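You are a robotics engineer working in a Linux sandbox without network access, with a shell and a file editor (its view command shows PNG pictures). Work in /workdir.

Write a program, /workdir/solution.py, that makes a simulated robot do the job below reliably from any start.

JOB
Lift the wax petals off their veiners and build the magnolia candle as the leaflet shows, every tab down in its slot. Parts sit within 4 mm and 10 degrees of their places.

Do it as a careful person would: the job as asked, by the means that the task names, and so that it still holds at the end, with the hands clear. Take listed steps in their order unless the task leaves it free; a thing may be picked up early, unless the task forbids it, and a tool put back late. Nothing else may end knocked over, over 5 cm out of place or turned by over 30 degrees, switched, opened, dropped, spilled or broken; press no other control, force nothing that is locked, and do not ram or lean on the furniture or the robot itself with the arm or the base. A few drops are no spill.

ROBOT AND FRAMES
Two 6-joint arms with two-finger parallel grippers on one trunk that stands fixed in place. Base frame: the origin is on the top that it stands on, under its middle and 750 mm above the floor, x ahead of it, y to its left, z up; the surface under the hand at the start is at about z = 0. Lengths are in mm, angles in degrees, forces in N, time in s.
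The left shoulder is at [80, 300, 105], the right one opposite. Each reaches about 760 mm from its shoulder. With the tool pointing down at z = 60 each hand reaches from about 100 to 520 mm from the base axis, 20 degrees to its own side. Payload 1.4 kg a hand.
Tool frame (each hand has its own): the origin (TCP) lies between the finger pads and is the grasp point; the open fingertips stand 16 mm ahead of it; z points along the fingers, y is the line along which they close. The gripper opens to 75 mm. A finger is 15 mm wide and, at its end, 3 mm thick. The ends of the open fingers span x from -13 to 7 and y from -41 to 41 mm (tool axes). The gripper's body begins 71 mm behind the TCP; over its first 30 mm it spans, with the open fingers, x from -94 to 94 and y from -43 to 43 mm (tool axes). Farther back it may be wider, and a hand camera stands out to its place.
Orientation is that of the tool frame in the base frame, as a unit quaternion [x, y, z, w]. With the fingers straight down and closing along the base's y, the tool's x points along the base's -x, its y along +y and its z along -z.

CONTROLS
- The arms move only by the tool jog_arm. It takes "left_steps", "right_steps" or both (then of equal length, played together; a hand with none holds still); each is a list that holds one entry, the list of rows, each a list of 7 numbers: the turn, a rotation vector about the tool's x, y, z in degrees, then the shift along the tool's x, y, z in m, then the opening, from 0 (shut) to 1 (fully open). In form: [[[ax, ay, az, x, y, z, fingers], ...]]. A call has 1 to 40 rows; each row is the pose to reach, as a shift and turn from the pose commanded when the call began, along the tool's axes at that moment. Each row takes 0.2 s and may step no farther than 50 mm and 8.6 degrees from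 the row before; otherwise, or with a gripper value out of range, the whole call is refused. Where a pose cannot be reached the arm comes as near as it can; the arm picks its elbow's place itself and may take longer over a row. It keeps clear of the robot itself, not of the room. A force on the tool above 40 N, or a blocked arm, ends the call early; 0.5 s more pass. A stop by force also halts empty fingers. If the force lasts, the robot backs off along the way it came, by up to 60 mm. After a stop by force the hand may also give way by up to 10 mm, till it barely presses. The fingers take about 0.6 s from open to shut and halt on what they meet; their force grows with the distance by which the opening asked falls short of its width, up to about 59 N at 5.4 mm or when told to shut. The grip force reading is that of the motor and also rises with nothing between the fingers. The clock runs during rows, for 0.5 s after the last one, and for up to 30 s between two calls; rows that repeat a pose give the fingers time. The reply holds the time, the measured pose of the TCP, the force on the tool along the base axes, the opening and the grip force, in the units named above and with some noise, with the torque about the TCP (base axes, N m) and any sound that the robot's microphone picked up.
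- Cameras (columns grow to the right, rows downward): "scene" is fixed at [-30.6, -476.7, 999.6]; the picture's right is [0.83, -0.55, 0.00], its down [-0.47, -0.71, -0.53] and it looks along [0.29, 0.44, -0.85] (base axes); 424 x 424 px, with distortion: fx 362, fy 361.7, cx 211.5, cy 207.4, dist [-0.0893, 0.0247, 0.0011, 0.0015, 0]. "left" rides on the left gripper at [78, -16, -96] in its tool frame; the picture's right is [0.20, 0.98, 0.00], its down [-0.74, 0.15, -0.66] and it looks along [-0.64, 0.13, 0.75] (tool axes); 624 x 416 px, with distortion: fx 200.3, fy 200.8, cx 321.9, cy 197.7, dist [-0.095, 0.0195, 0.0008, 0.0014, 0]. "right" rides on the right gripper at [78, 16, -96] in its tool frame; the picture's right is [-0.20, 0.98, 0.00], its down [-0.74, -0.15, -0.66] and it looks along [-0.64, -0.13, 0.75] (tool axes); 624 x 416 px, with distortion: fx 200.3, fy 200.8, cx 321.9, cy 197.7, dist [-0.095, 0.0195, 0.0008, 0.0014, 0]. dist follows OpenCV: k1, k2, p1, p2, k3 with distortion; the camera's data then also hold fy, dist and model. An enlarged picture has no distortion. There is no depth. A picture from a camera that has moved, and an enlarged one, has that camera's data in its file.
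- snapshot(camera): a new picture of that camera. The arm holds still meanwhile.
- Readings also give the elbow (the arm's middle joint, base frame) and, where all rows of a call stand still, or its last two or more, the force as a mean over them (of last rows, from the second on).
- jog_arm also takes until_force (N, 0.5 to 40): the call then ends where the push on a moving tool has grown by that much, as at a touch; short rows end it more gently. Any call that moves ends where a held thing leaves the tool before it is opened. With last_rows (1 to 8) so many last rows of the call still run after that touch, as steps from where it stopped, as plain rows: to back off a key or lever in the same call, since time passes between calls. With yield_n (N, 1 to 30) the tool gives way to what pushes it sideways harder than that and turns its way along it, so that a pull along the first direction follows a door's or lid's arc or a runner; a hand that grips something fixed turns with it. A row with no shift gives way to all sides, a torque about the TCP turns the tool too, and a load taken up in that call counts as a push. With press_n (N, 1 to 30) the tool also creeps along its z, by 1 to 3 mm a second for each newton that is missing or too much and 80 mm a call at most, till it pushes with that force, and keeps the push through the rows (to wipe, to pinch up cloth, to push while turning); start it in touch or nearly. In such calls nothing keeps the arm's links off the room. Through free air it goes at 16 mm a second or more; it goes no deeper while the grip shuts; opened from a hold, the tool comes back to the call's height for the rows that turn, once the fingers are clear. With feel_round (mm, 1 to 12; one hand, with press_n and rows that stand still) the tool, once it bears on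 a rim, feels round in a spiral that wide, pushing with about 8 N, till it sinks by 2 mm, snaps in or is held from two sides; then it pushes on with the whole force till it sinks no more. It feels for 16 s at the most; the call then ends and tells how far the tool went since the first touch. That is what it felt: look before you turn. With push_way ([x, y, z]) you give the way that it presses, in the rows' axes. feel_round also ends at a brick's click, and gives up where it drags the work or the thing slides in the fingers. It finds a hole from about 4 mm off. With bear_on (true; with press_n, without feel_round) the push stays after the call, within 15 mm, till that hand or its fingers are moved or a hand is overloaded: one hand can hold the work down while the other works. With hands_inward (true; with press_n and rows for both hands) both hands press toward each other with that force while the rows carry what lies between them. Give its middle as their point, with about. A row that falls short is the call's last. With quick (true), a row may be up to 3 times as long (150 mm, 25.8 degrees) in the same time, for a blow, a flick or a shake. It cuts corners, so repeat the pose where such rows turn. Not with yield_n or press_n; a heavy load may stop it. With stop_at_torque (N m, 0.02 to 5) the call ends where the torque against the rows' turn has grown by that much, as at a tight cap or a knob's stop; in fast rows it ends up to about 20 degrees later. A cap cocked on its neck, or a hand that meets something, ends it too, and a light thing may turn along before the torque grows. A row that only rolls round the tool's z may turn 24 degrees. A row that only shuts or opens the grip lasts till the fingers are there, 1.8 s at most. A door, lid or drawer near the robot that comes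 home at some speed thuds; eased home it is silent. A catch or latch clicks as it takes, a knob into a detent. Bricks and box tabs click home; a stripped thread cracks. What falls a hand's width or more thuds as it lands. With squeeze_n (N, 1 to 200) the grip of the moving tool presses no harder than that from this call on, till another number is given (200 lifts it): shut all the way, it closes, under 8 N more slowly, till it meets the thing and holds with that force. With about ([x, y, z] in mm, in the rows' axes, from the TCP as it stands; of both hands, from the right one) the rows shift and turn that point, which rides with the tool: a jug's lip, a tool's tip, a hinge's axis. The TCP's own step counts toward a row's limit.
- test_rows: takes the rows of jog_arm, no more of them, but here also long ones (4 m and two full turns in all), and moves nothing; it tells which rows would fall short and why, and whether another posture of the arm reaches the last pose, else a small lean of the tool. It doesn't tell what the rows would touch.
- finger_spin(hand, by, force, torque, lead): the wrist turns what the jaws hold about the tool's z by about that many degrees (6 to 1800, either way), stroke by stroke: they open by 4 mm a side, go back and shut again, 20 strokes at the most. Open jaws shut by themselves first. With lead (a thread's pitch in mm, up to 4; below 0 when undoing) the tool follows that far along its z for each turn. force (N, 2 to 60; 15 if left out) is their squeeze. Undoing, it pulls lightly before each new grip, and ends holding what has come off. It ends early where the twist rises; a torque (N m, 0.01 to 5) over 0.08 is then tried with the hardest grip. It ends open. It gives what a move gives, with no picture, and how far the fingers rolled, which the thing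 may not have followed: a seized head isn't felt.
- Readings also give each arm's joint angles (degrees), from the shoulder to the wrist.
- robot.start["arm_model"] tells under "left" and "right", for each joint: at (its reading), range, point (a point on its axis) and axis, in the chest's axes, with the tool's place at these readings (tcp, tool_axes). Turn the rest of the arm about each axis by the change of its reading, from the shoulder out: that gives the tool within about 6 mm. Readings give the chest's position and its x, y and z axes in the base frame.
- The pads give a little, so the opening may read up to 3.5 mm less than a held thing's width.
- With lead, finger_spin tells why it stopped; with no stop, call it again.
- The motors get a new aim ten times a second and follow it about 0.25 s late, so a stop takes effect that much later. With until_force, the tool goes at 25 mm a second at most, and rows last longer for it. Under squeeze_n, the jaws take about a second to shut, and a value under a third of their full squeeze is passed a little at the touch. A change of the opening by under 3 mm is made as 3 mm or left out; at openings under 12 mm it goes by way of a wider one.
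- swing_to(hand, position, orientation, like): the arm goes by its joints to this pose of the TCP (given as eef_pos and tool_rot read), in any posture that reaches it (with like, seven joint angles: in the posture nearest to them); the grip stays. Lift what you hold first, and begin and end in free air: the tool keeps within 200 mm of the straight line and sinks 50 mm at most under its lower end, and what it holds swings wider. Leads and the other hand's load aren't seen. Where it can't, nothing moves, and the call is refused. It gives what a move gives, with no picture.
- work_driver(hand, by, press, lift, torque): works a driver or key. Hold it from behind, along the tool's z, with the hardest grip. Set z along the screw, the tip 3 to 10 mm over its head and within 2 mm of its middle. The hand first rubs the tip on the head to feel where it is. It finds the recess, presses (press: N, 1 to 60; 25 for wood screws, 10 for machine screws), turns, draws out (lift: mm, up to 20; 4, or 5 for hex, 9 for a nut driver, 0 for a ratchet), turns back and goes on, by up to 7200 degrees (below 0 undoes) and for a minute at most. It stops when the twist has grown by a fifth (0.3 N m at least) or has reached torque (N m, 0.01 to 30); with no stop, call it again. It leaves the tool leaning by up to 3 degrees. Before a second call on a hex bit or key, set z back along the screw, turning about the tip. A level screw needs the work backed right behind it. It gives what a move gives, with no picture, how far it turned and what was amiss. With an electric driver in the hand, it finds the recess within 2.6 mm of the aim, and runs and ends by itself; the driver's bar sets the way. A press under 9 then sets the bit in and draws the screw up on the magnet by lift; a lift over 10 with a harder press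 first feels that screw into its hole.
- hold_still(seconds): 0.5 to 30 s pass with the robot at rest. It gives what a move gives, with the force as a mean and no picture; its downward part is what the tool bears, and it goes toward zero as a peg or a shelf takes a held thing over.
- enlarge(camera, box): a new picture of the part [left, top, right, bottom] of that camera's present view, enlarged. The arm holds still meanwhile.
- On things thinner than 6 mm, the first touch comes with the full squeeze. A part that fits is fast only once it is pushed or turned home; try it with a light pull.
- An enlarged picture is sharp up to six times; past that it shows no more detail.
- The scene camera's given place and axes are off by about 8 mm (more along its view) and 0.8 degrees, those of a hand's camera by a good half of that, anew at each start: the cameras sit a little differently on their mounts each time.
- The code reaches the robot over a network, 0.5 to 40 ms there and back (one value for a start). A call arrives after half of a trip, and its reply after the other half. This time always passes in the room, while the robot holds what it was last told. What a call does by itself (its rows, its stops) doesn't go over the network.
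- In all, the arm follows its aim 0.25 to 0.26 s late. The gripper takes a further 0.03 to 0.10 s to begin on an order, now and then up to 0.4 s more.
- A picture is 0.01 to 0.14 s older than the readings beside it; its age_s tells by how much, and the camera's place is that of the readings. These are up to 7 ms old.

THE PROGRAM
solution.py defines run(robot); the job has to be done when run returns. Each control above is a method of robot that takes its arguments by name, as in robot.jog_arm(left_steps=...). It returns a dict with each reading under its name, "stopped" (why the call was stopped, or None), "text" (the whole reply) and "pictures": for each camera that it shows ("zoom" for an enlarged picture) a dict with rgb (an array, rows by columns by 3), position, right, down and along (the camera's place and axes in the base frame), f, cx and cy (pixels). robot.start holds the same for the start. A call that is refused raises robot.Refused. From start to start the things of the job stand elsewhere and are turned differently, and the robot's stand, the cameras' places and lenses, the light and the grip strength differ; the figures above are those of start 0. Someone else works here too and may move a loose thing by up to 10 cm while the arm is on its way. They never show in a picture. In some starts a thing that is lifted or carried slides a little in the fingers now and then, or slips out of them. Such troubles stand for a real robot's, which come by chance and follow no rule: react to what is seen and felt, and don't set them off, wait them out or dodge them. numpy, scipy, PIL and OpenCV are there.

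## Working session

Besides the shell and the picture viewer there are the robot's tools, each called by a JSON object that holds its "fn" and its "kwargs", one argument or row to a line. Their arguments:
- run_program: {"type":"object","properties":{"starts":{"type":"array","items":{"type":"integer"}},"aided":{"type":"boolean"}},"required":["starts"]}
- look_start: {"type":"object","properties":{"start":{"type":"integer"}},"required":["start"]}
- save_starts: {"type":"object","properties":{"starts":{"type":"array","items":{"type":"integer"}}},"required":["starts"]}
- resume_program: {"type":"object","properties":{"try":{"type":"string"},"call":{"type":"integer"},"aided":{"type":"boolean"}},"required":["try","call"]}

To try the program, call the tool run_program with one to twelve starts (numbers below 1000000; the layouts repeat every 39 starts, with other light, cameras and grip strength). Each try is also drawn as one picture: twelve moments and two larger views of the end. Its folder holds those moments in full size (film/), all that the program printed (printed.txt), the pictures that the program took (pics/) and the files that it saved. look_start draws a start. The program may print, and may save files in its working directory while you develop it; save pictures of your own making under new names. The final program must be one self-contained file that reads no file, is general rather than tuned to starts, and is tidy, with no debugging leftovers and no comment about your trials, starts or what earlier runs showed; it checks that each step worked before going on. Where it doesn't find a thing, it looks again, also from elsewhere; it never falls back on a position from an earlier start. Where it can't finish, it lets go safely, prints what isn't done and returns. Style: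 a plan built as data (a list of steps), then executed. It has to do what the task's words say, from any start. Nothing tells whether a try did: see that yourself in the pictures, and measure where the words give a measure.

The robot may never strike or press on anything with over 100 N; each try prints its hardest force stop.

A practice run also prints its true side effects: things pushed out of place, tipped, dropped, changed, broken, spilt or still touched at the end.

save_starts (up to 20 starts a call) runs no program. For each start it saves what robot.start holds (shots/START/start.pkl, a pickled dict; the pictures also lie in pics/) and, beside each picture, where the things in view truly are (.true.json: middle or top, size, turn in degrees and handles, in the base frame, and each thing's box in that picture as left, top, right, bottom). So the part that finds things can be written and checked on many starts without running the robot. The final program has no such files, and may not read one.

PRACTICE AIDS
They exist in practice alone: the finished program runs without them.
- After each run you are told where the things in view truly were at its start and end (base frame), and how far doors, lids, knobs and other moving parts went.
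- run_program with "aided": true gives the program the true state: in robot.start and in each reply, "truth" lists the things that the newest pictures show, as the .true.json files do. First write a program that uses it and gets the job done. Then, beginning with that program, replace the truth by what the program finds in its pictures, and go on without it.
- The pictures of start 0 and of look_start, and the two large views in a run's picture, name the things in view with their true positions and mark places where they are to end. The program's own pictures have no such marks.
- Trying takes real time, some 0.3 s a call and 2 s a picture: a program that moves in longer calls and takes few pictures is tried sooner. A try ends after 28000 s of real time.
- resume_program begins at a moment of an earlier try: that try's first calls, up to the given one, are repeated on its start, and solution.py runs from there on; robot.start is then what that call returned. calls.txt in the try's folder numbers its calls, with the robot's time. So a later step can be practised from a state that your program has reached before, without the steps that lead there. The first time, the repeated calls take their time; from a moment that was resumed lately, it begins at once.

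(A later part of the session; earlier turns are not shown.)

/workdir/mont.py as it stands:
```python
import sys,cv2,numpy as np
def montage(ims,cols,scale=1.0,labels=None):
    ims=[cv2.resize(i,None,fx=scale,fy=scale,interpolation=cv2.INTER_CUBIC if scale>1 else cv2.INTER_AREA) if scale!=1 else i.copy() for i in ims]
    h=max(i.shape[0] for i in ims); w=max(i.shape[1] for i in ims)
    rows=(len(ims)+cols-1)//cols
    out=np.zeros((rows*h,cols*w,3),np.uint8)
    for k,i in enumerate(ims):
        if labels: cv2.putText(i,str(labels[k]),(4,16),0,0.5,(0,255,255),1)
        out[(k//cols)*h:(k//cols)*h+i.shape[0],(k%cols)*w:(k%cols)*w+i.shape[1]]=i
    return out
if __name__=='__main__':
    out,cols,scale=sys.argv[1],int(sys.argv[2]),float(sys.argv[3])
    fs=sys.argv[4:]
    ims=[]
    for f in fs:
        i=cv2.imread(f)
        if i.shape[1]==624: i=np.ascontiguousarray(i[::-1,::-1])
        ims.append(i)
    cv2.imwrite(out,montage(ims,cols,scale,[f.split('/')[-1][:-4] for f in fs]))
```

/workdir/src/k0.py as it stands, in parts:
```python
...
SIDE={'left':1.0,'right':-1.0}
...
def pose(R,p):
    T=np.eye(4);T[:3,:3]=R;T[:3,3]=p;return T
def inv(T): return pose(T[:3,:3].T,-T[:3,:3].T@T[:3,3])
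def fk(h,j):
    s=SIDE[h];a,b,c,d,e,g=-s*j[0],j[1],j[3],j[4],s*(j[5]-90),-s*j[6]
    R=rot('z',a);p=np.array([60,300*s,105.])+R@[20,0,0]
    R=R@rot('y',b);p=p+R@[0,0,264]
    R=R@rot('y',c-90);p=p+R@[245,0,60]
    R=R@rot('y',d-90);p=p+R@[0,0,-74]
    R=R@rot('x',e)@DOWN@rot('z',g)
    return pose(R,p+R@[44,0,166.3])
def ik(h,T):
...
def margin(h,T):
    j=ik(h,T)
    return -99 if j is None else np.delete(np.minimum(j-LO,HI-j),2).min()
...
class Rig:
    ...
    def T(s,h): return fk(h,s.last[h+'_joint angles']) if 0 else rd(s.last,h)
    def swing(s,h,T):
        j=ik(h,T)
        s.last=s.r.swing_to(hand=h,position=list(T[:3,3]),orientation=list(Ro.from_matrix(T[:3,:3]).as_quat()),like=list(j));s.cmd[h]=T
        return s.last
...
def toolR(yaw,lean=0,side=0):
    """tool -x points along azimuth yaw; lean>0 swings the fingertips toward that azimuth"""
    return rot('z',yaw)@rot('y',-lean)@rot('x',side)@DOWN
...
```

```bash
cd /workdir && cat runs/008_start0/printed.txt | head -70; ls runs/008_start0/pics; python3 mont.py v/a.png 4 0.6 $(ls runs/008_start0/pics/*zoom*.png)
```

```text
white [205.55 119.34  21.94] 33.3759489097818
grip 72 {} 72.0 0.0
   fine 0 [ 1.5  -0.87  1.85] [ 0.06 -0.49 -0.13 -0.17  0.12 -0.12]
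   fine 1 [ 0.51  0.78 -1.06] [-0.23  0.43 -0.11  0.13  0.01 -0.01]
   fine 2 [ 0.69 -0.59  0.58] [ 0.05 -0.19 -0.03 -0.17  0.02 -0.12]
pre [([193.0, 114.0, 2.0], 24.0, 39)] 72.0 [-2.8, 1.7, -1.4]
   fine 0 [1.23 0.11 1.06] [-0.18 -0.03 -0.26  0.23  0.05  0.08]
   fine 1 [-1.01  0.54 -0.56] [ 0.04  0.02  0.16  0.01  0.01 -0.01]
   fine 2 [0.53 0.48 0.14] [-0.11 -0.06 -0.01  0.02  0.09 -0.01]
at [([193.0, 114.0, 2.0], 24.0, 39)] 72.0 [-0.2, 0.0, 1.3]
real 25.445706844329834 sim 15.200000000000001
grip 0 {'squeeze_n': 4} 54.1 6.5
shut [([193.0, 113.0, 2.0], 22.0, 39)] 54.1 [0.9, -1.9, 1.4]
lift [([193.0, 113.0, 42.0], 22.0, 39)] 54.1 [-0.8, -0.5, -2.6]
upright [([192.0, 113.0, 61.0], 23.0, 1)] 54.1 [1.5, -1.1, 1.1]
grip 0 {'squeeze_n': 8} 54.1 6.6
sq8 [([191.0, 114.0, 61.0], 23.0, 1)] 54.1 [1.5, -1.2, -0.4]
grip 0 {'squeeze_n': 15} 53.8 15.6
sq15 [([191.0, 115.0, 61.0], 23.0, 1)] 53.8 [2.2, -1.7, 0.9]
grip 0 {'squeeze_n': 4} 54.1 8.0
   fine 0 [ 0.32 -0.69  0.38] [-0.04 -0.27  0.13 -0.29 -0.05  0.05]
   fine 1 [0.04 0.08 0.49] [ 0.21 -0.03 -0.04  0.1   0.3  -0.05]
press20 [([191.0, 114.0, 29.0], 23.0, 1)] 54.1 [0.9, -2.8, 1.1]
   fine 0 [ 0.69 -0.88 -0.33] [-0.03 -0.11  0.18 -0.43  0.05  0.24]
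   fine 1 [-0.46 -1.19  0.4 ] [ 0.02 -0.02 -0.12 -0.03 -0.29  0.04]
press14 [([191.0, 115.0, 23.0], 23.0, 2)] 54.1 [1.3, -1.7, 0.8]
   fine 0 [-0.04 -1.28 -0.81] [-0.04  0.1   0.07 -0.38 -0.26  0.05]
   fine 1 [-0.23 -1.26 -0.62] [-0.01  0.09  0.03 -0.3  -0.27  0.06]
press12 [([191.0, 115.0, 23.0], 23.0, 4)] 54.1 [0.2, -0.2, 2.1]
   fine 0 [-0.7  -1.09 -2.15] [ 0.    0.21  0.28 -0.57 -0.38  0.05]
   fine 1 [-0.9  -1.13 -1.77] [-0.02  0.19  0.19 -0.44 -0.46  0.04]
press10 [([191.0, 115.0, 22.0], 23.0, 5)] 54.1 [1.2, 0.5, 2.5]
   fine 0 [-1.16 -0.67 -1.64] [-0.06  0.25  0.09 -0.23 -0.53 -0.05]
   fine 1 [-1.61 -0.98 -0.13] [ 0.06  0.26 -0.28  0.28 -0.55  0.05]
press7 [([190.0, 114.0, 19.0], 23.0, 12)] 54.1 [0.1, -1.5, 3.4]
   fine 0 [-1.34 -0.53 -1.36] [-0.08  0.2   0.06 -0.14 -0.6  -0.06]
   fine 1 [-2.14 -0.8  -1.18] [ 0.21  0.19  0.04  0.05 -0.49  0.44]
press4 [([190.0, 113.0, 17.0], 22.0, 14)] 54.1 [-1.0, -0.1, 3.0]
after [([188.0, 113.0, 57.0], 23.0, 14)] 54.1 [0.5, 1.3, -1.8]
grip 0 {'squeeze_n': 25} 53.6 21.0
sq25 [([188.0, 113.0, 57.0], 23.0, 14)] 53.6 [1.2, -0.7, -1.2]
grip 0 {'squeeze_n': 40} 53.4 34.4
sq40 [([187.0, 112.0, 57.0], 23.0, 15)] 53.4 [0.8, -0.2, -1.2]
grip 0 {'squeeze_n': 200} 53.4 58.3
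sq200 [([187.0, 112.0, 57.0], 23.0, 15)] 53.4 [0.2, 0.5, -1.3]
grip 72 {} 72.2 0.1
left [] 72.2 [-0.4, 0.0, -1.8]
[[0.29 0.57 0.   0.71 0.54 0.71 0.61]
 [0.3  0.65 0.   0.97 0.78 0.71 0.5 ]]
pink [ 155.62 -105.88   16.8 ] 25.48282110704261
NOTE None ['right hand out of reach, approached as far as the arm can: row 9 (row 9: joint 4 at its end (1 is at the shoulder); short by 11.0 mm and 3.0 degrees)']
grip 56 {} 55.9 0.1
Traceback (most recent call last):
  File "solution.py", line 145, in run
    a.go(up(T,100));a.grip(w+16);a.fine(up(T,30));show('pre',h);a.fine(T,step=8);show('at',h)
                                 ~~~~~~^^^^^^^^^^
  File "solution.py", line 133, in fine
    e,dq=s.go(T,**kw);print('   fine',i,e,dq)
         ~~~~^^^^^^^^
  File "solution.py", line 126, in go
    s.send(cs+[c1]*hold);q=s.q;moved=(sg!=0)&((q-q0)*sg>0.06)
    ~~~~~~^^^^^^^^^^^^^^
  File "solution.py", line 116, in send
    r=s.g.last=s.g.r.jog_arm(**{s.h+'_steps':[rows]},**kw);s.c=part[-1]
               ~~~~~~~~~~~~~^^^^^^^^^^^^^^^^^^^^^^^^^^^^^^
000_left.json
000_left.png
000_right.json
000_right.png
000_scene.json
000_scene.png
012_zoom.json
012_zoom.png
017_zoom.json
017_zoom.png
019_zoom.json
019_zoom.png
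022_zoom.json
022_zoom.png
024_zoom.json
024_zoom.png
026_zoom.json
026_zoom.png
029_zoom.json
029_zoom.png
034_zoom.json
034_zoom.png
037_zoom.json
037_zoom.png
041_zoom.json
041_zoom.png
044_zoom.json
044_zoom.png
048_zoom.json
048_zoom.png
051_zoom.json
051_zoom.png
054_zoom.json
054_zoom.png
056_zoom.json
056_zoom.png
058_zoom.json
058_zoom.png
061_zoom.json
061_zoom.png
066_zoom.json
066_zoom.png
```

View /workdir/v/a.png

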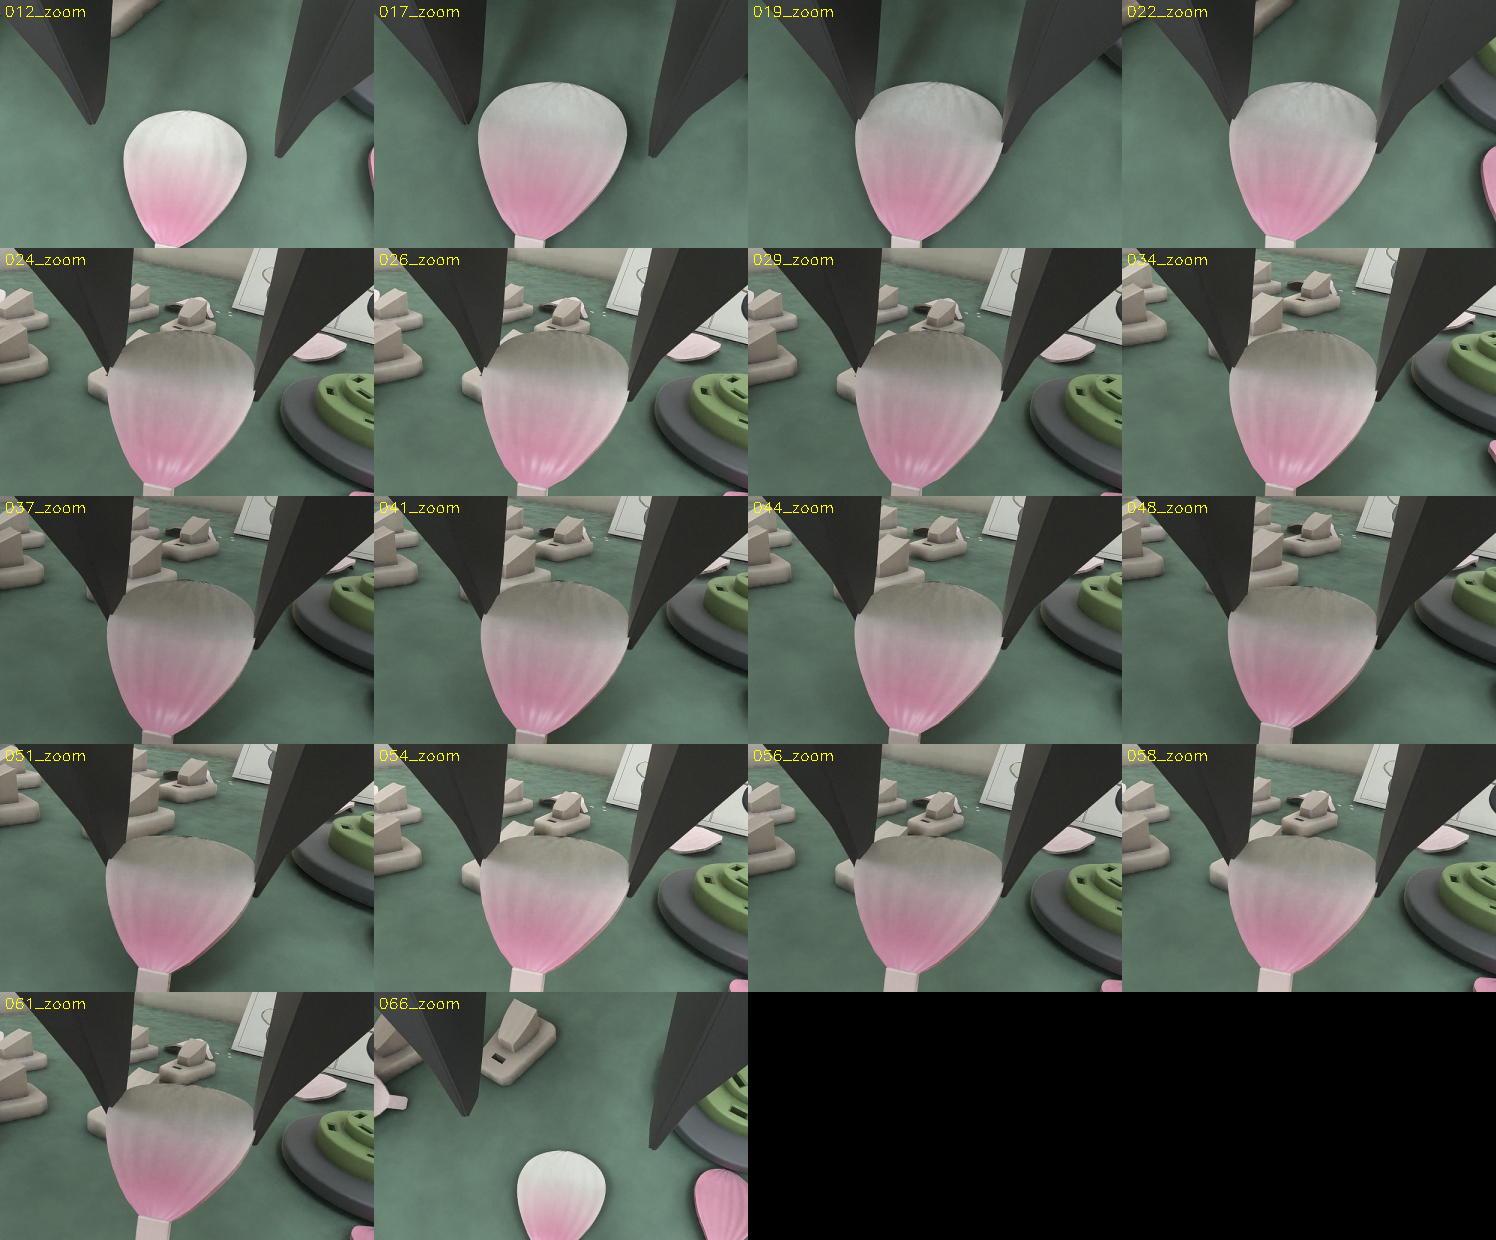

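```bash
cd /workdir && cat > exp/e5.py <<'E'
def qof(r,h):
    j=np.array(r[h+'_joint angles']);p=fk(h,j)[:3,3]
    J=np.array([(fk(h,j+np.eye(7)[i]*.01)[:3,3]-p)/.01 for i in range(7)]).T
    return j+J.T@np.linalg.solve(J@J.T+np.eye(3)*4,np.array(r[h+'_eef_pos'])-p)
def run(robot):
    g=Rig(robot);T={'left':pose(toolR(-20,10,5),[300,200,110]),'right':pose(toolR(60,15,0),[470,-200,110])};c={};log=[]
    for h in SIDE: print(margin(h,T[h]));g.swing(h,T[h]);c[h]=ik(h,T[h])
    c0=dict(c);M=np.array([.5,1,0,1,1,1,1])
    def send(ds,tag):
        kw={}
        for h in SIDE:
            I=inv(fk(h,c[h]));rows=[]
            for d in ds:
                cc=c0[h]+d*M;D=I@fk(h,cc);rows.append([*map(float,Ro.from_matrix(D[:3,:3]).as_rotvec(degrees=True)),*map(float,D[:3,3]/1000),1.0])
            kw[h+'_steps']=[rows];c[h]=cc
        rec(robot.jog_arm(**kw),tag)
    def rec(r,tag): log.append((tag,r['time_s'],{h:(c[h]-c0[h],qof(r,h)-c0[h],r[h+'_wrist_force']) for h in SIDE}))
    send([-1,-2,-2,-2,-2],'a')
    for d in list(np.arange(-1.8,1.61,.15))+list(np.arange(1.5,-1.6,-.15)): send([d],'stair')
    for d in (1.5,-1.5):
        send([0,d],'step')
        for t in (.5,.5,.5,1,2,4,10): rec(robot.hold_still(seconds=t),'wait')
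    for d in (1.5,-1.5):
        send([0,d,d,d,d],'step');send([d*.5],'back')
        for t in (.5,2,6): rec(robot.hold_still(seconds=t),'wait')
    for n in (2,4,8,16):
        for d in (2,-2): send(list(np.linspace(-d,d,n+1)[1:])+[d]*2,'ramp%d'%n)
    pickle.dump(log,open('log.pkl','wb'))
E
cat src/k0.py exp/e5.py > solution.py
```

```text
(no output)
```

{"fn": "run_program", "kwargs": {
  "starts": [0,1,2,3,4,5]
}}

```text
start 0: the program ran to its end; ended at 127 s after 81 calls; force stops 0; side effects: none; picture: runs/009_start0/film.png
truly, at the start (base frame, mm): large white petal middle [193.0, 114.0, 2.0], turned 24.0 degrees; large white petal middle [171.0, 290.0, 5.0], turned 96.0 degrees; large white petal middle [296.0, 485.0, 2.0], turned -126.0 degrees; large white petal middle [479.0, 293.0, 2.0], turned 84.0 degrees; large white petal middle [463.0, 111.0, 2.0], turned 150.0 degrees; small pink petal middle [456.0, -45.0, 2.0], turned -165.0 degrees; small pink petal middle [242.0, 24.0, 2.0], turned 12.0 degrees; small pink petal middle [253.0, -343.0, 2.0], turned 84.0 degrees; small pink petal middle [338.0, -51.0, 2.0], turned 81.0 degrees; small pink petal middle [153.0, -120.0, 2.0], turned 80.0 degrees; yellow candle heart middle [501.0, -409.0, 26.0], turned 30.0 degrees; peg block middle [395.0, -325.0, 8.0], turned -90.0 degrees; large casting veiner middle [399.0, 330.0, 19.0], turned 0.0 degrees; large casting veiner middle [399.0, 245.0, 19.0], turned 0.0 degrees; small casting veiner middle [392.0, -240.0, 22.0], turned 0.0 degrees; small casting veiner middle [267.0, -295.0, 22.0], turned 0.0 degrees
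truly, at the end (base frame, mm): large white petal middle [193.0, 114.0, 2.0], turned 24.0 degrees; large white petal middle [171.0, 290.0, 5.0], turned 96.0 degrees; large white petal middle [296.0, 485.0, 2.0], turned -126.0 degrees; large white petal middle [479.0, 293.0, 2.0], turned 84.0 degrees; large white petal middle [463.0, 111.0, 2.0], turned 150.0 degrees; small pink petal middle [456.0, -45.0, 2.0], turned -165.0 degrees; small pink petal middle [242.0, 24.0, 2.0], turned 12.0 degrees; small pink petal middle [253.0, -343.0, 2.0], turned 84.0 degrees; small pink petal middle [338.0, -51.0, 2.0], turned 81.0 degrees; small pink petal middle [153.0, -120.0, 2.0], turned 80.0 degrees; yellow candle heart middle [501.0, -409.0, 26.0], turned 30.0 degrees; large casting veiner middle [274.0, 215.0, 19.0], turned 0.0 degrees; small casting veiner middle [392.0, -155.0, 22.0], turned 0.0 degrees; small casting veiner middle [392.0, -240.0, 22.0], turned 0.0 degrees; large casting veiner middle [399.0, 245.0, 19.0], turned 0.0 degrees; large casting veiner middle [214.0, 299.0, 19.0], turned -12.0 degrees
24.671156888675014
16.73854065222551

start 1: the program ran to its end; ended at 125 s after 81 calls; force stops 0; side effects: none; picture: runs/009_start1/film.png
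truly, at the start (base frame, mm): large white petal middle [168.0, 114.0, 2.0], turned 175.0 degrees; large white petal middle [139.0, 198.0, 2.0], turned 155.0 degrees; large white petal middle [168.0, 401.0, 2.0], turned 38.0 degrees; large white petal middle [480.0, 334.0, 2.0], turned 89.0 degrees; large white petal middle [452.0, 145.0, 2.0], turned 121.0 degrees; small pink petal middle [223.0, -61.0, 2.0], turned -167.0 degrees; small pink petal middle [231.0, 15.0, 2.0], turned -96.0 degrees; small pink petal middle [131.0, -182.0, 2.0], turned -81.0 degrees; small pink petal middle [409.0, -66.0, 2.0], turned 20.0 degrees; small pink petal middle [463.0, -398.0, 2.0], turned -65.0 degrees; yellow candle heart middle [253.0, -378.0, 26.0], turned -134.0 degrees; large casting veiner middle [399.0, 330.0, 19.0], turned 0.0 degrees; large casting veiner middle [399.0, 245.0, 19.0], turned 0.0 degrees; peg block middle [395.0, -325.0, 8.0], turned -90.0 degrees; small casting veiner middle [392.0, -240.0, 22.0], turned 0.0 degrees; large casting veiner middle [274.0, 300.0, 19.0], turned 0.0 degrees
truly, at the end (base frame, mm): large white petal middle [168.0, 114.0, 2.0], turned 175.0 degrees; large white petal middle [139.0, 198.0, 2.0], turned 155.0 degrees; large white petal middle [168.0, 401.0, 2.0], turned 38.0 degrees; large white petal middle [480.0, 334.0, 2.0], turned 89.0 degrees; large white petal middle [452.0, 145.0, 2.0], turned 121.0 degrees; small pink petal middle [223.0, -61.0, 2.0], turned -167.0 degrees; small pink petal middle [231.0, 15.0, 2.0], turned -96.0 degrees; small pink petal middle [131.0, -182.0, 2.0], turned -81.0 degrees; small pink petal middle [409.0, -66.0, 2.0], turned 20.0 degrees; small pink petal middle [463.0, -398.0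, 2.0], turned -65.0 degrees; yellow candle heart middle [253.0, -378.0, 26.0], turned -134.0 degrees; large casting veiner middle [274.0, 215.0, 19.0], turned 0.0 degrees; small casting veiner middle [392.0, -155.0, 22.0], turned 0.0 degrees; small casting veiner middle [392.0, -240.0, 22.0], turned 0.0 degrees; large casting veiner middle [399.0, 245.0, 19.0], turned 0.0 degrees; large casting veiner middle [274.0, 300.0, 19.0], turned 0.0 degrees
24.671156888675014
16.73854065222551

start 2: the program ran to its end; ended at 127 s after 81 calls; force stops 0; side effects: none; picture: runs/009_start2/film.png
truly, at the start (base frame, mm): large white petal middle [171.0, 236.0, 2.0], turned 47.0 degrees; large white petal middle [176.0, 409.0, 2.0], turned 159.0 degrees; large white petal middle [142.0, 554.0, 2.0], turned 16.0 degrees; large white petal middle [489.0, 429.0, 2.0], turned -18.0 degrees; large white petal middle [476.0, 219.0, 2.0], turned -92.0 degrees; small pink petal middle [235.0, -284.0, 2.0], turned 81.0 degrees; small pink petal middle [267.0, 252.0, 2.0], turned 172.0 degrees; small pink petal middle [173.0, -37.0, 2.0], turned 158.0 degrees; small pink petal middle [464.0, 59.0, 2.0], turned 157.0 degrees; small pink petal middle [359.0, -277.0, 2.0], turned 73.0 degrees; yellow candle heart middle [371.0, 54.0, 26.0], turned 14.0 degrees; large casting veiner middle [399.0, 345.0, 19.0], turned 0.0 degrees; peg block middle [395.0, -225.0, 8.0], turned -90.0 degrees; large casting veiner middle [274.0, 315.0, 19.0], turned 0.0 degrees; large casting veiner middle [399.0, 430.0, 19.0], turned 0.0 degrees; large casting veiner middle [274.0, 400.0, 19.0], turned 0.0 degrees
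truly, at the end (base frame, mm): large white petal middle [171.0, 236.0, 2.0], turned 47.0 degrees; large white petal middle [176.0, 409.0, 2.0], turned 159.0 degrees; large white petal middle [142.0, 554.0, 2.0], turned 16.0 degrees; large white petal middle [489.0, 429.0, 2.0], turned -18.0 degrees; large white petal middle [476.0, 219.0, 2.0], turned -92.0 degrees; small pink petal middle [235.0, -284.0, 2.0], turned 81.0 degrees; small pink petal middle [267.0, 252.0, 2.0], turned 172.0 degrees; small pink petal middle [173.0, -37.0, 2.0], turned 158.0 degrees; small pink petal middle [464.0, 59.0, 2.0], turned 157.0 degrees; small pink petal middle [359.0, -277.0, 2.0], turned 73.0 degrees; yellow candle heart middle [371.0, 54.0, 26.0], turned 14.0 degrees; flower base middle [335.0, 145.0, 18.0], turned -90.0 degrees; peg block middle [395.0, -225.0, 8.0], turned -90.0 degrees; small casting veiner middle [392.0, -140.0, 22.0], turned 0.0 degrees; large casting veiner middle [274.0, 315.0, 19.0], turned 0.0 degrees; small casting veiner middle [392.0, -55.0, 22.0], turned 0.0 degrees
24.671156888675014
16.73854065222551

start 3: the program ran to its end; ended at 127 s after 81 calls; force stops 0; side effects: none; picture: runs/009_start3/film.png
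truly, at the start (base frame, mm): large white petal middle [273.0, 126.0, 27.0], turned 3.0 degrees; large white petal middle [240.0, 209.0, 27.0], turned -7.0 degrees; large white petal middle [374.0, 338.0, 2.0], turned 60.0 degrees; large white petal middle [212.0, 13.0, 2.0], turned 121.0 degrees; large white petal middle [463.0, -27.0, 2.0], turned -77.0 degrees; small pink petal middle [460.0, -370.0, 2.0], turned -167.0 degrees; small pink petal middle [465.0, -146.0, 2.0], turned 95.0 degrees; small pink petal middle [353.0, -173.0, 2.0], turned -171.0 degrees; small pink petal middle [197.0, -372.0, 2.0], turned -104.0 degrees; small pink petal middle [181.0, -95.0, 2.0], turned 79.0 degrees; yellow candle heart middle [445.0, -284.0, 26.0], turned -85.0 degrees; small casting veiner middle [392.0, -255.0, 22.0], turned 0.0 degrees; small casting veiner middle [392.0, -340.0, 22.0], turned 0.0 degrees; large casting veiner middle [399.0, 230.0, 19.0], turned 0.0 degrees; large casting veiner middle [274.0, 285.0, 19.0], turned 0.0 degrees; small casting veiner middle [267.0, -310.0, 22.0], turned 0.0 degrees
truly, at the end (base frame, mm): large white petal middle [273.0, 126.0, 27.0], turned 3.0 degrees; large white petal middle [240.0, 209.0, 27.0], turned -7.0 degrees; large white petal middle [374.0, 338.0, 2.0], turned 60.0 degrees; large white petal middle [212.0, 13.0, 2.0], turned 121.0 degrees; large white petal middle [463.0, -27.0, 2.0], turned -77.0 degrees; small pink petal middle [465.0, -146.0, 2.0], turned 95.0 degrees; small pink petal middle [353.0, -173.0, 2.0], turned -171.0 degrees; small pink petal middle [181.0, -95.0, 2.0], turned 79.0 degrees; yellow candle heart middle [445.0, -284.0, 26.0], turned -85.0 degrees; large casting veiner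 middle [230.0, 211.0, 19.0], turned -7.0 degrees; large casting veiner middle [263.0, 126.0, 19.0], turned 3.0 degrees; large casting veiner middle [274.0, 285.0, 19.0], turned 0.0 degrees; large casting veiner middle [399.0, 230.0, 19.0], turned 0.0 degrees; small casting veiner middle [392.0, -255.0, 22.0], turned 0.0 degrees; large casting veiner middle [399.0, 145.0, 19.0], turned 0.0 degrees; leaflet middle [618.0, -65.0, 133.0], turned -90.0 degrees
24.671156888675014
16.73854065222551

start 4: the program ran to its end; ended at 127 s after 81 calls; force stops 0; side effects: none; picture: runs/009_start4/film.png
truly, at the start (base frame, mm): large white petal middle [413.0, 190.0, 2.0], turned 49.0 degrees; large white petal middle [400.0, 470.0, 2.0], turned -29.0 degrees; large white petal middle [188.0, 489.0, 7.0], turned -104.0 degrees; large white petal middle [418.0, 293.0, 2.0], turned -134.0 degrees; large white petal middle [327.0, 366.0, 27.0], turned -4.0 degrees; small pink petal middle [443.0, -229.0, 2.0], turned -119.0 degrees; small pink petal middle [401.0, -17.0, 2.0], turned 86.0 degrees; small pink petal middle [392.0, -350.0, 2.0], turned 175.0 degrees; small pink petal middle [433.0, -134.0, 2.0], turned 40.0 degrees; small pink petal middle [100.0, 32.0, 2.0], turned 84.0 degrees; yellow candle heart middle [103.0, -157.0, 26.0], turned -82.0 degrees; large casting veiner middle [349.0, 295.0, 19.0], turned 0.0 degrees; peg block middle [345.0, -275.0, 8.0], turned -90.0 degrees; large casting veiner middle [317.0, 366.0, 19.0], turned -4.0 degrees; small casting veiner middle [342.0, -190.0, 22.0], turned 0.0 degrees; large casting veiner middle [224.0, 265.0, 19.0], turned 0.0 degrees
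truly, at the end (base frame, mm): large white petal middle [413.0, 190.0, 2.0], turned 49.0 degrees; large white petal middle [400.0, 470.0, 2.0], turned -29.0 degrees; large white petal middle [188.0, 489.0, 7.0], turned -104.0 degrees; large white petal middle [418.0, 293.0, 2.0], turned -134.0 degrees; large white petal middle [327.0, 366.0, 27.0], turned -4.0 degrees; small pink petal middle [443.0, -229.0, 2.0], turned -119.0 degrees; small pink petal middle [401.0, -17.0, 2.0], turned 86.0 degrees; small pink petal middle [392.0, -350.0, 2.0], turned 175.0 degrees; small pink petal middle [433.0, -134.0, 2.0], turned 40.0 degrees; small pink petal middle [100.0, 32.0, 2.0], turned 84.0 degrees; yellow candle heart middle [103.0, -157.0, 26.0], turned -82.0 degrees; flower base middle [285.0, 95.0, 18.0], turned -90.0 degrees; large casting veiner middle [224.0, 265.0, 19.0], turned 0.0 degrees; large casting veiner middle [349.0, 295.0, 19.0], turned 0.0 degrees; small casting veiner middle [342.0, -190.0, 22.0], turned 0.0 degrees; peg block middle [345.0, -275.0, 8.0], turned -90.0 degrees
24.671156888675014
16.73854065222551

start 5: the program ran to its end; ended at 126 s after 81 calls; force stops 0; side effects: none; picture: runs/009_start5/film.png
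truly, at the start (base frame, mm): large white petal middle [323.0, -38.0, 2.0], turned -121.0 degrees; large white petal middle [303.0, 92.0, 27.0], turned 2.0 degrees; large white petal middle [505.0, 156.0, 2.0], turned 166.0 degrees; large white petal middle [116.0, 147.0, 2.0], turned 93.0 degrees; large white petal middle [167.0, 11.0, 2.0], turned 158.0 degrees; small pink petal middle [343.0, -283.0, 2.0], turned -166.0 degrees; small pink petal middle [540.0, -510.0, 2.0], turned 148.0 degrees; small pink petal middle [142.0, -473.0, 2.0], turned 121.0 degrees; small pink petal middle [428.0, -601.0, 2.0], turned 162.0 degrees; small pink petal middle [544.0, -401.0, 2.0], turned 108.0 degrees; yellow candle heart middle [335.0, -435.0, 26.0], turned -33.0 degrees; small casting veiner middle [267.0, -495.0, 22.0], turned 0.0 degrees; large casting veiner middle [274.0, 185.0, 19.0], turned 0.0 degrees; large casting veiner middle [399.0, 130.0, 19.0], turned 0.0 degrees; small casting veiner middle [267.0, -410.0, 22.0], turned 0.0 degrees; large casting veiner middle [293.0, 92.0, 19.0], turned 2.0 degrees
truly, at the end (base frame, mm): large white petal middle [323.0, -38.0, 2.0], turned -121.0 degrees; large white petal middle [303.0, 92.0, 27.0], turned 2.0 degrees; large white petal middle [505.0, 156.0, 2.0], turned 166.0 degrees; large white petal middle [116.0, 147.0, 2.0], turned 93.0 degrees; large white petal middle [167.0, 11.0, 2.0], turned 158.0 degrees; small pink petal middle [343.0, -283.0, 2.0], turned -166.0 degrees; small pink petal middle [540.0, -510.0, 2.0], turned 148.0 degrees; small pink petal middle [142.0, -473.0, 2.0], turned 121.0 degrees; small pink petal middle [544.0, -401.0, 2.0], turned 108.0 degrees; yellow candle heart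 middle [335.0, -435.0, 26.0], turned -33.0 degrees; large casting veiner middle [274.0, 185.0, 19.0], turned 0.0 degrees; large casting veiner middle [293.0, 92.0, 19.0], turned 2.0 degrees; leaflet middle [629.0, -155.0, 133.0], turned -90.0 degrees; large casting veiner middle [399.0, 130.0, 19.0], turned 0.0 degrees; flower base middle [335.0, -155.0, 18.0], turned -90.0 degrees; small casting veiner middle [392.0, -355.0, 22.0], turned 0.0 degrees
24.671156888675014
16.73854065222551
```

```bash
cd /workdir; ls runs; python3 -c "import matplotlib; print(matplotlib.__version__)"; python3 -c "import numba" ; python3 -c "import scipy,cv2,numpy,sys; print(scipy.__version__,cv2.__version__,numpy.__version__,sys.version)"
```

```text
002_start1
003_start0
004_start0
005_start0
005_start39
006_start0
006_start39
007_start0
008_start0
009_start0
009_start1
009_start2
009_start3
009_start4
009_start5
1.16.1 4.12.0 2.3.5 3.13.15 (main, Aug  5 2026, 12:25:43) [GCC 15.3.0]Traceback (most recent call last):
  File "<string>", line 1, in <module>
    import matplotlib; print(matplotlib.__version__)
    ^^^^^^^^^^^^^^^^^
ModuleNotFoundError: No module named 'matplotlib'
Traceback (most recent call last):
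  File "<string>", line 1, in <module>
    import numba
ModuleNotFoundError: No module named 'numba'
```

```bash
cd /workdir && ls -la --time-style=full-iso runs/009_start*/log.pkl | awk '{print $7,$9}'; cat > plot.py <<'E'
import numpy as np,cv2
def plot(series,w=420,h=300,title='',line=True):
    im=np.full((h,w,3),255,np.uint8);xs=np.concatenate([s[0] for s in series]);ys=np.concatenate([s[1] for s in series])
    x0,x1,y0,y1=xs.min(),xs.max()+1e-9,ys.min(),ys.max()+1e-9
    f=lambda x,y:(int(40+(x-x0)/(x1-x0)*(w-50)),int(h-20-(y-y0)/(y1-y0)*(h-40)))
    cols=[(0,0,220),(220,0,0),(0,150,0),(0,160,220),(200,0,200),(150,150,0),(0,0,0),(120,120,120)]
    for v in np.linspace(y0,y1,5): cv2.line(im,f(x0,v),f(x1,v),(225,225,225));cv2.putText(im,'%.2f'%v,(0,f(x0,v)[1]),0,.35,(0,0,0))
    for v in np.linspace(x0,x1,5): cv2.line(im,f(v,y0),f(v,y1),(225,225,225));cv2.putText(im,'%.1f'%v,(f(v,y0)[0]-10,h-5),0,.35,(0,0,0))
    for k,(x,y) in enumerate(series):
        p=[f(a,b) for a,b in zip(x,y)]
        for a in p: cv2.circle(im,a,2,cols[k%8],-1)
        if line:
            for a,b in zip(p,p[1:]): cv2.line(im,a,b,cols[k%8])
    cv2.putText(im,title,(45,12),0,.45,(0,0,0));return im
def grid(ims,cols,out='v/a.png'):
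    while len(ims)%cols: ims.append(ims[0]*0)
    cv2.imwrite(out,np.vstack([np.hstack(ims[i:i+cols]) for i in range(0,len(ims),cols)]))
E
python3 - <<'E'
import pickle,numpy as np
from plot import *
np.set_printoptions(precision=2,suppress=True,linewidth=170)
L=[pickle.load(open('runs/009_start%d/log.pkl'%s,'rb')) for s in range(6)];ims=[]
for h in('left','right'):
  for j in (0,1,3,4,5,6):
    ims.append(plot([(np.arange(sum(e[0]=='stair' for e in l)),np.array([e[2][h][0][j]-e[2][h][1][j] for e in l if e[0]=='stair'])) for l in L],360,260,'%s j%d c-q'%(h,j)))
grid(ims,4)
for e in L[0]:
    if e[0]!='stair': print(e[0],round(e[1],1),*[np.delete(e[2][h][0]-e[2][h][1],2) for h in('left','right')])
E
```

```text
01:03:22.859280519 runs/009_start0/log.pkl
01:03:20.547105655 runs/009_start1/log.pkl
01:03:16.918234050 runs/009_start2/log.pkl
01:03:17.982094001 runs/009_start3/log.pkl
01:03:34.083778197 runs/009_start4/log.pkl
01:03:34.142466739 runs/009_start5/log.pkl
a 3.7 [-0.39 -0.78 -0.96 -0.9  -0.68 -0.56] [-0.36 -1.09 -0.72 -0.65 -0.59 -0.46]
step 37.7 [0.36 0.77 0.51 0.82 0.82 0.84] [0.59 1.19 0.55 1.04 0.61 0.74]
wait 38.7 [0.36 0.77 0.5  0.71 0.62 0.44] [0.55 1.05 0.58 0.8  0.53 0.65]
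wait 39.7 [0.36 0.76 0.48 0.71 0.62 0.44] [0.53 1.05 0.57 0.79 0.5  0.65]
wait 40.7 [0.35 0.75 0.47 0.7  0.63 0.44] [0.52 1.02 0.59 0.76 0.5  0.65]
wait 42.3 [0.33 0.77 0.42 0.73 0.64 0.44] [0.5  1.03 0.52 0.79 0.51 0.65]
wait 44.8 [0.28 0.75 0.39 0.72 0.61 0.44] [0.48 1.   0.48 0.76 0.52 0.64]
wait 49.3 [0.27 0.73 0.33 0.68 0.62 0.44] [0.46 0.96 0.45 0.75 0.53 0.64]
wait 59.8 [0.17 0.67 0.23 0.64 0.61 0.44] [0.36 0.9  0.37 0.75 0.53 0.64]
step 60.8 [-0.66 -0.95 -0.66 -0.94 -0.87 -1.06] [-0.48 -1.54 -0.79 -1.05 -0.9  -0.85]
wait 61.9 [-0.63 -0.92 -0.68 -0.77 -0.79 -0.76] [-0.44 -1.5  -0.81 -0.72 -0.78 -0.55]
wait 62.9 [-0.63 -0.94 -0.63 -0.8  -0.79 -0.76] [-0.43 -1.48 -0.79 -0.72 -0.78 -0.55]
wait 63.9 [-0.62 -0.94 -0.61 -0.79 -0.79 -0.76] [-0.42 -1.5  -0.73 -0.74 -0.78 -0.56]
wait 65.4 [-0.61 -0.92 -0.58 -0.78 -0.8  -0.75] [-0.42 -1.45 -0.73 -0.72 -0.78 -0.55]
wait 67.9 [-0.57 -0.91 -0.55 -0.76 -0.76 -0.76] [-0.41 -1.41 -0.7  -0.71 -0.79 -0.55]
wait 72.4 [-0.56 -0.92 -0.46 -0.76 -0.77 -0.76] [-0.38 -1.38 -0.62 -0.66 -0.8  -0.56]
wait 83.0 [-0.53 -0.84 -0.29 -0.77 -0.78 -0.76] [-0.29 -1.26 -0.5  -0.64 -0.7  -0.55]
step 84.5 [0.04 0.37 0.72 0.83 0.54 0.44] [0.46 1.38 0.26 0.75 0.72 0.74]
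back 85.2 [-0.21 -0.37 -0.02  0.08 -0.13 -0.31] [ 0.08  0.66 -0.52  0.06 -0.02 -0.01]
wait 86.2 [-0.21 -0.31 -0.03  0.11 -0.14 -0.31] [ 0.12  0.69 -0.57  0.09  0.06 -0.01]
wait 88.7 [-0.21 -0.32 -0.05  0.11 -0.13 -0.31] [ 0.08  0.68 -0.57  0.09 -0.02 -0.01]
wait 95.2 [-0.22 -0.31 -0.05  0.1  -0.13 -0.31] [ 0.08  0.67 -0.58  0.09 -0.02 -0.01]
step 96.7 [-0.37 -0.67 -0.83 -0.88 -0.56 -0.66] [-0.3  -1.29 -1.19 -0.61 -0.69 -0.55]
back 97.5 [-0.07  0.06 -0.1  -0.12  0.17  0.09] [ 0.02 -0.51 -0.39  0.16 -0.06  0.19]
wait 98.5 [-0.07  0.07 -0.09 -0.13  0.17  0.09] [ 0.   -0.51 -0.4   0.16 -0.05  0.19]
wait 101.0 [-0.07  0.03 -0.05 -0.14  0.17  0.09] [ 0.01 -0.48 -0.41  0.19 -0.05  0.2 ]
wait 107.5 [-0.06  0.05 -0.   -0.12  0.17  0.09] [ 0.02 -0.49 -0.29  0.12 -0.02  0.19]
ramp2 108.8 [0.45 0.67 0.73 0.75 0.56 0.83] [0.25 1.04 0.67 0.6  0.41 0.25]
ramp2 110.1 [-0.34 -0.93 -0.71 -0.6  -0.85 -0.57] [-0.37 -1.46 -0.31 -1.05 -0.78 -0.66]
ramp4 111.8 [0.29 0.49 0.85 0.53 0.63 0.44] [0.33 1.2  0.19 0.98 0.52 0.65]
ramp4 113.6 [-0.33 -0.75 -1.04 -0.81 -0.76 -0.57] [-0.32 -1.69 -0.21 -1.13 -0.6  -0.45]
ramp8 116.1 [0.62 0.67 0.85 0.66 0.81 0.74] [0.49 1.17 0.76 0.67 0.49 0.45]
ramp8 118.6 [-0.3  -0.94 -0.69 -1.07 -0.57 -0.56] [-0.42 -1.3  -1.44 -0.46 -0.7  -0.55]
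ramp16 122.7 [0.8  0.67 0.79 0.7  0.83 1.04] [0.48 1.38 0.26 0.76 0.6  0.55]
ramp16 126.8 [-0.48 -1.1  -0.75 -1.07 -0.79 -0.66] [-0.3  -1.33 -0.76 -0.46 -0.51 -0.55]
```

View /workdir/v/a.png

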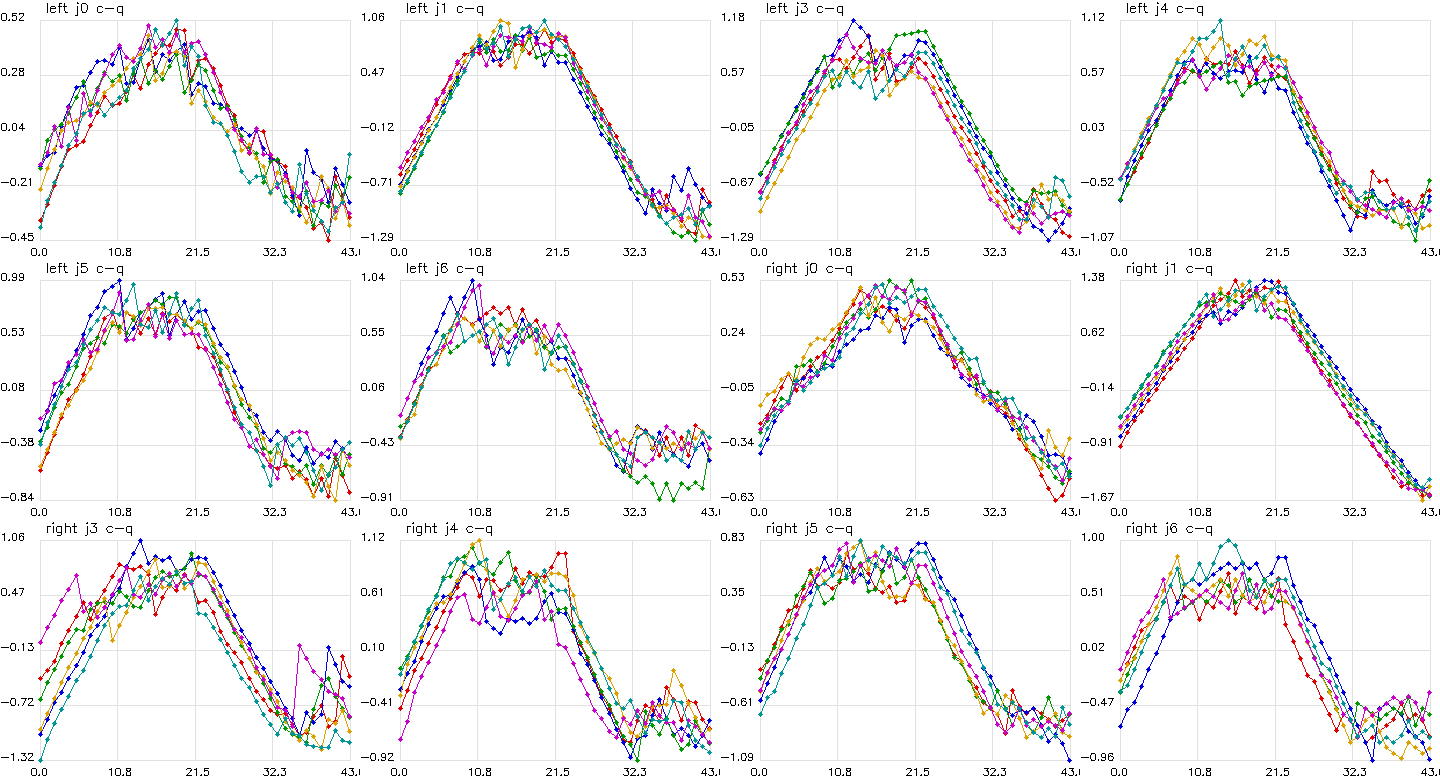

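```bash
cd /workdir && cat runs/008_start0/pics/019_zoom.json | head -c 900; echo; cat runs/008_start0/pics/000_left.json | head -c 900; echo; cat exp/e3.py exp/fing.py; python3 - <<'E'
import pickle
L=pickle.load(open('runs/007_start0/log.pkl','rb'))
print([(e['tag'],e['cam'],e['rd'][e['cam']+'_gripper_width'] if e['cam']!='scene' else 0,e['pic']['rgb'].shape[:2]) for e in L])
p=L[3]['pic'];print({k:v for k,v in p.items() if k!='rgb'})
L=pickle.load(open('runs/004_start0/log.pkl','rb'))
print([(i,e['tag'],e['cam']) for i,e in enumerate(L)])
E
```

```text
{"position": [157.0, 81.0, 129.0], "right": [-0.539, 0.841, 0.0463], "down": [0.7296, 0.4388, 0.5247], "along": [0.421, 0.3165, -0.8501], "f": 558.3, "cx": 312.5, "cy": 253.7, "age_s": 0.045}
{"position": [319.6, 278.3, 223.3], "right": [-0.2058, 0.9785, -0.0108], "down": [0.7396, 0.1627, 0.6531], "along": [0.6408, 0.1265, -0.7572], "f": 200.3, "cx": 321.9, "cy": 197.7, "fy": 200.8, "dist": [-0.095, 0.0195, 0.0008, 0.0014, 0], "model": "radial", "age_s": 0.026}
def run(robot):
    g=Rig(robot)
    for h in SIDE: g.swing(h,pose(toolR(0),[370,300*SIDE[h],160]))
    for h in SIDE:
        for o in (1,0.75,0.5,0.25,0.0,1):
            g.jog(h,g.cmd[h],grip=o,hold=6);g.zoom(h,(g.T(h)@[0,0,-5,1])[:3],100,'fing')
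        g.snap(h,'wide')
    R=toolR(75,62);T=pose(R,[300,-90,250]);print(margin('right',T));g.move('right',T,hold=4)
    for yaw,o in ((-15,0.5),(-105,0.5),(-60,.5),(30,.5),(-15,0),(-105,0)):
        T=pose(toolR(yaw),[340,110,130]);g.move('left',T);g.jog('left',T,grip=o,hold=6)
        X=(g.T('left')@[-10,0,-55,1])[:3];g.zoom('right',X,230,'grip');g.zoom('right',g.T('left')[:3,3],90,'grip')
    g.save()
from vis import *
L=pickle.load(open('runs/007_start0/log.pkl','rb'))
off={'left':[-1.23,-0.18,0,0.98,-0.31,-2.4,0.87],'right':[1.39,-1.69,0,2.84,-4.45,0.31,2.24]}
cam={'left':[0.05,0.01,0.71,-0.75,1.53,0.31],'right':[-0.09,0.38,-0.15,1.1,0.02,-2.48]}
def T(e,h): return fk(h,np.array(e['rd'][h+'_joint angles'])+off[h])
def C(e,h): return T(e,h)@cam_in_tool(h)@T6(np.r_[np.radians(cam[h][:3]),cam[h][3:]])
def hit(i,pts,ax,val,org):
    e=L[i];p=e['pic'];M=inv(T(e,'left'))@C(e,'right')
    for name,(u,v) in pts.items():
        u=623-(u-org[0])/1.3;v=413-(v-org[1])/1.3
        d=M[:3,:3]@[(u-p['cx'])/p['f'],(v-p['cy'])/p['f'],1];t=(val(name)-M[ax,3])/d[ax];print(i,name,M[:3,3]+t*d)
print(L[14]['rd']['left_gripper_width'])
hit(15,dict(tipF=(1224,506),tipB=(1300,496),front_top=(1168,10),back1=(1400,300),back2=(1500,135),back3=(1560,72),back4=(1620,38)),1,lambda n:-21 if 'tip' in n else -30,(811,0))
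hit(14,dict(corner=(629,262),corner2=(624,224),camL=(152,193),camB=(187,232),camT=(195,152),stalk=(415,137),cylF=(422,210),cylB=(540,195),cylF2=(400,10),cylB2=(513,10),box=(582,142),motorB=(550,80),motorB2=(668,58),plateF=(381,238)),1,lambda n:-45 if 'corner' in n else -20 if n in('camL','camB','camT','stalk','motorB','motorB2') else -40 if 'plate' in n else 0,(0,0))
hit(17,dict(tipLi=(1134,1046),tipLo=(1117,1046),kneeL=(1081,917),tipRi=(1352,1000),tipRo=(1366,998),kneeR=(1402,861),inL=(1101,722),oL2=(1020,820),oL3=(942,742),oR=(1572,642)),0,lambda n:-6 if 'tip' in n else -22 if 'knee' in n else -55 if n in('inL',) else -55 if n=='oL2' else -92,(811,538))
[('fing', 'left', 75.0, (414, 624)), ('fing', 'left', 55.9, (414, 624)), ('fing', 'left', 38.0, (414, 624)), ('fing', 'left', 19.1, (414, 624)), ('fing', 'left', 0.0, (414, 624)), ('fing', 'left', 74.8, (414, 624)), ('wide', 'left', 74.8, (416, 624)), ('fing', 'right', 75.0, (414, 624)), ('fing', 'right', 55.9, (414, 624)), ('fing', 'right', 38.0, (414, 624)), ('fing', 'right', 19.1, (414, 624)), ('fing', 'right', 0.0, (414, 624)), ('fing', 'right', 75.0, (414, 624)), ('wide', 'right', 75.0, (416, 624)), ('grip', 'right', 75.0, (414, 624)), ('grip', 'right', 75.0, (414, 624)), ('grip', 'right', 75.0, (414, 624)), ('grip', 'right', 75.0, (414, 624)), ('grip', 'right', 75.0, (414, 624)), ('grip', 'right', 75.0, (414, 624)), ('grip', 'right', 75.0, (414, 624)), ('grip', 'right', 75.0, (414, 624)), ('grip', 'right', 75.0, (414, 624)), ('grip', 'right', 75.0, (414, 624)), ('grip', 'right', 75.0, (414, 624)), ('grip', 'right', 75.0, (414, 624))]
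{'position': array([294.5, 280.6, 254.8]), 'right': array([-0.2053,  0.9786, -0.0097]), 'down': array([0.7328, 0.1603, 0.6614]), 'along': array([ 0.6488,  0.1286, -0.75  ]), 'f': 474.2, 'cx': 312.8, 'cy': 203.9, 'age_s': 0.049}
[(0, 'base', 'left'), (1, 'base', 'left'), (2, 'base', 'left'), (3, 'base', 'left'), (4, 'base', 'left'), (5, 'base', 'left'), (6, 'base', 'left'), (7, 'base', 'left'), (8, 'wide', 'left'), (9, 'white', 'left'), (10, 'white', 'left'), (11, 'white', 'left'), (12, 'white', 'left'), (13, 'white', 'left'), (14, 'white', 'left'), (15, 'white', 'left'), (16, 'white', 'left'), (17, 'white', 'left'), (18, 'pink', 'right'), (19, 'pink', 'right'), (20, 'pink', 'right'), (21, 'pink', 'right'), (22, 'pink', 'right'), (23, 'pink', 'right'), (24, 'pink', 'right'), (25, 'pink', 'right'), (26, 'pink', 'right'), (27, 'pink', 'right'), (28, 'heart', 'right'), (29, 'heart', 'right'), (30, 'heart', 'right'), (31, 'grip', 'right'), (32, 'grip', 'scene'), (33, 'grip', 'right'), (34, 'grip', 'scene'), (35, 'grip', 'right'), (36, 'grip', 'scene'), (37, 'grip', 'right'), (38, 'grip', 'scene'), (39, 'grip', 'right'), (40, 'grip', 'scene'), (41, 'wide', 'right')]
```

```bash
cd /workdir && python3 - <<'E'
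import pickle,cv2,numpy as np
L=pickle.load(open('runs/007_start0/log.pkl','rb'))
f=lambda i:np.clip(255*(L[i]['pic']['rgb'][::-1,::-1,::-1][:414]/255.)**0.7,0,255).astype(np.uint8)
cv2.imwrite('v/a.png',np.vstack([np.hstack([f(i) for i in r]) for r in([0,2,6],[14,16,18],[15,17,20])]))
E
```

```text
(no output)
```

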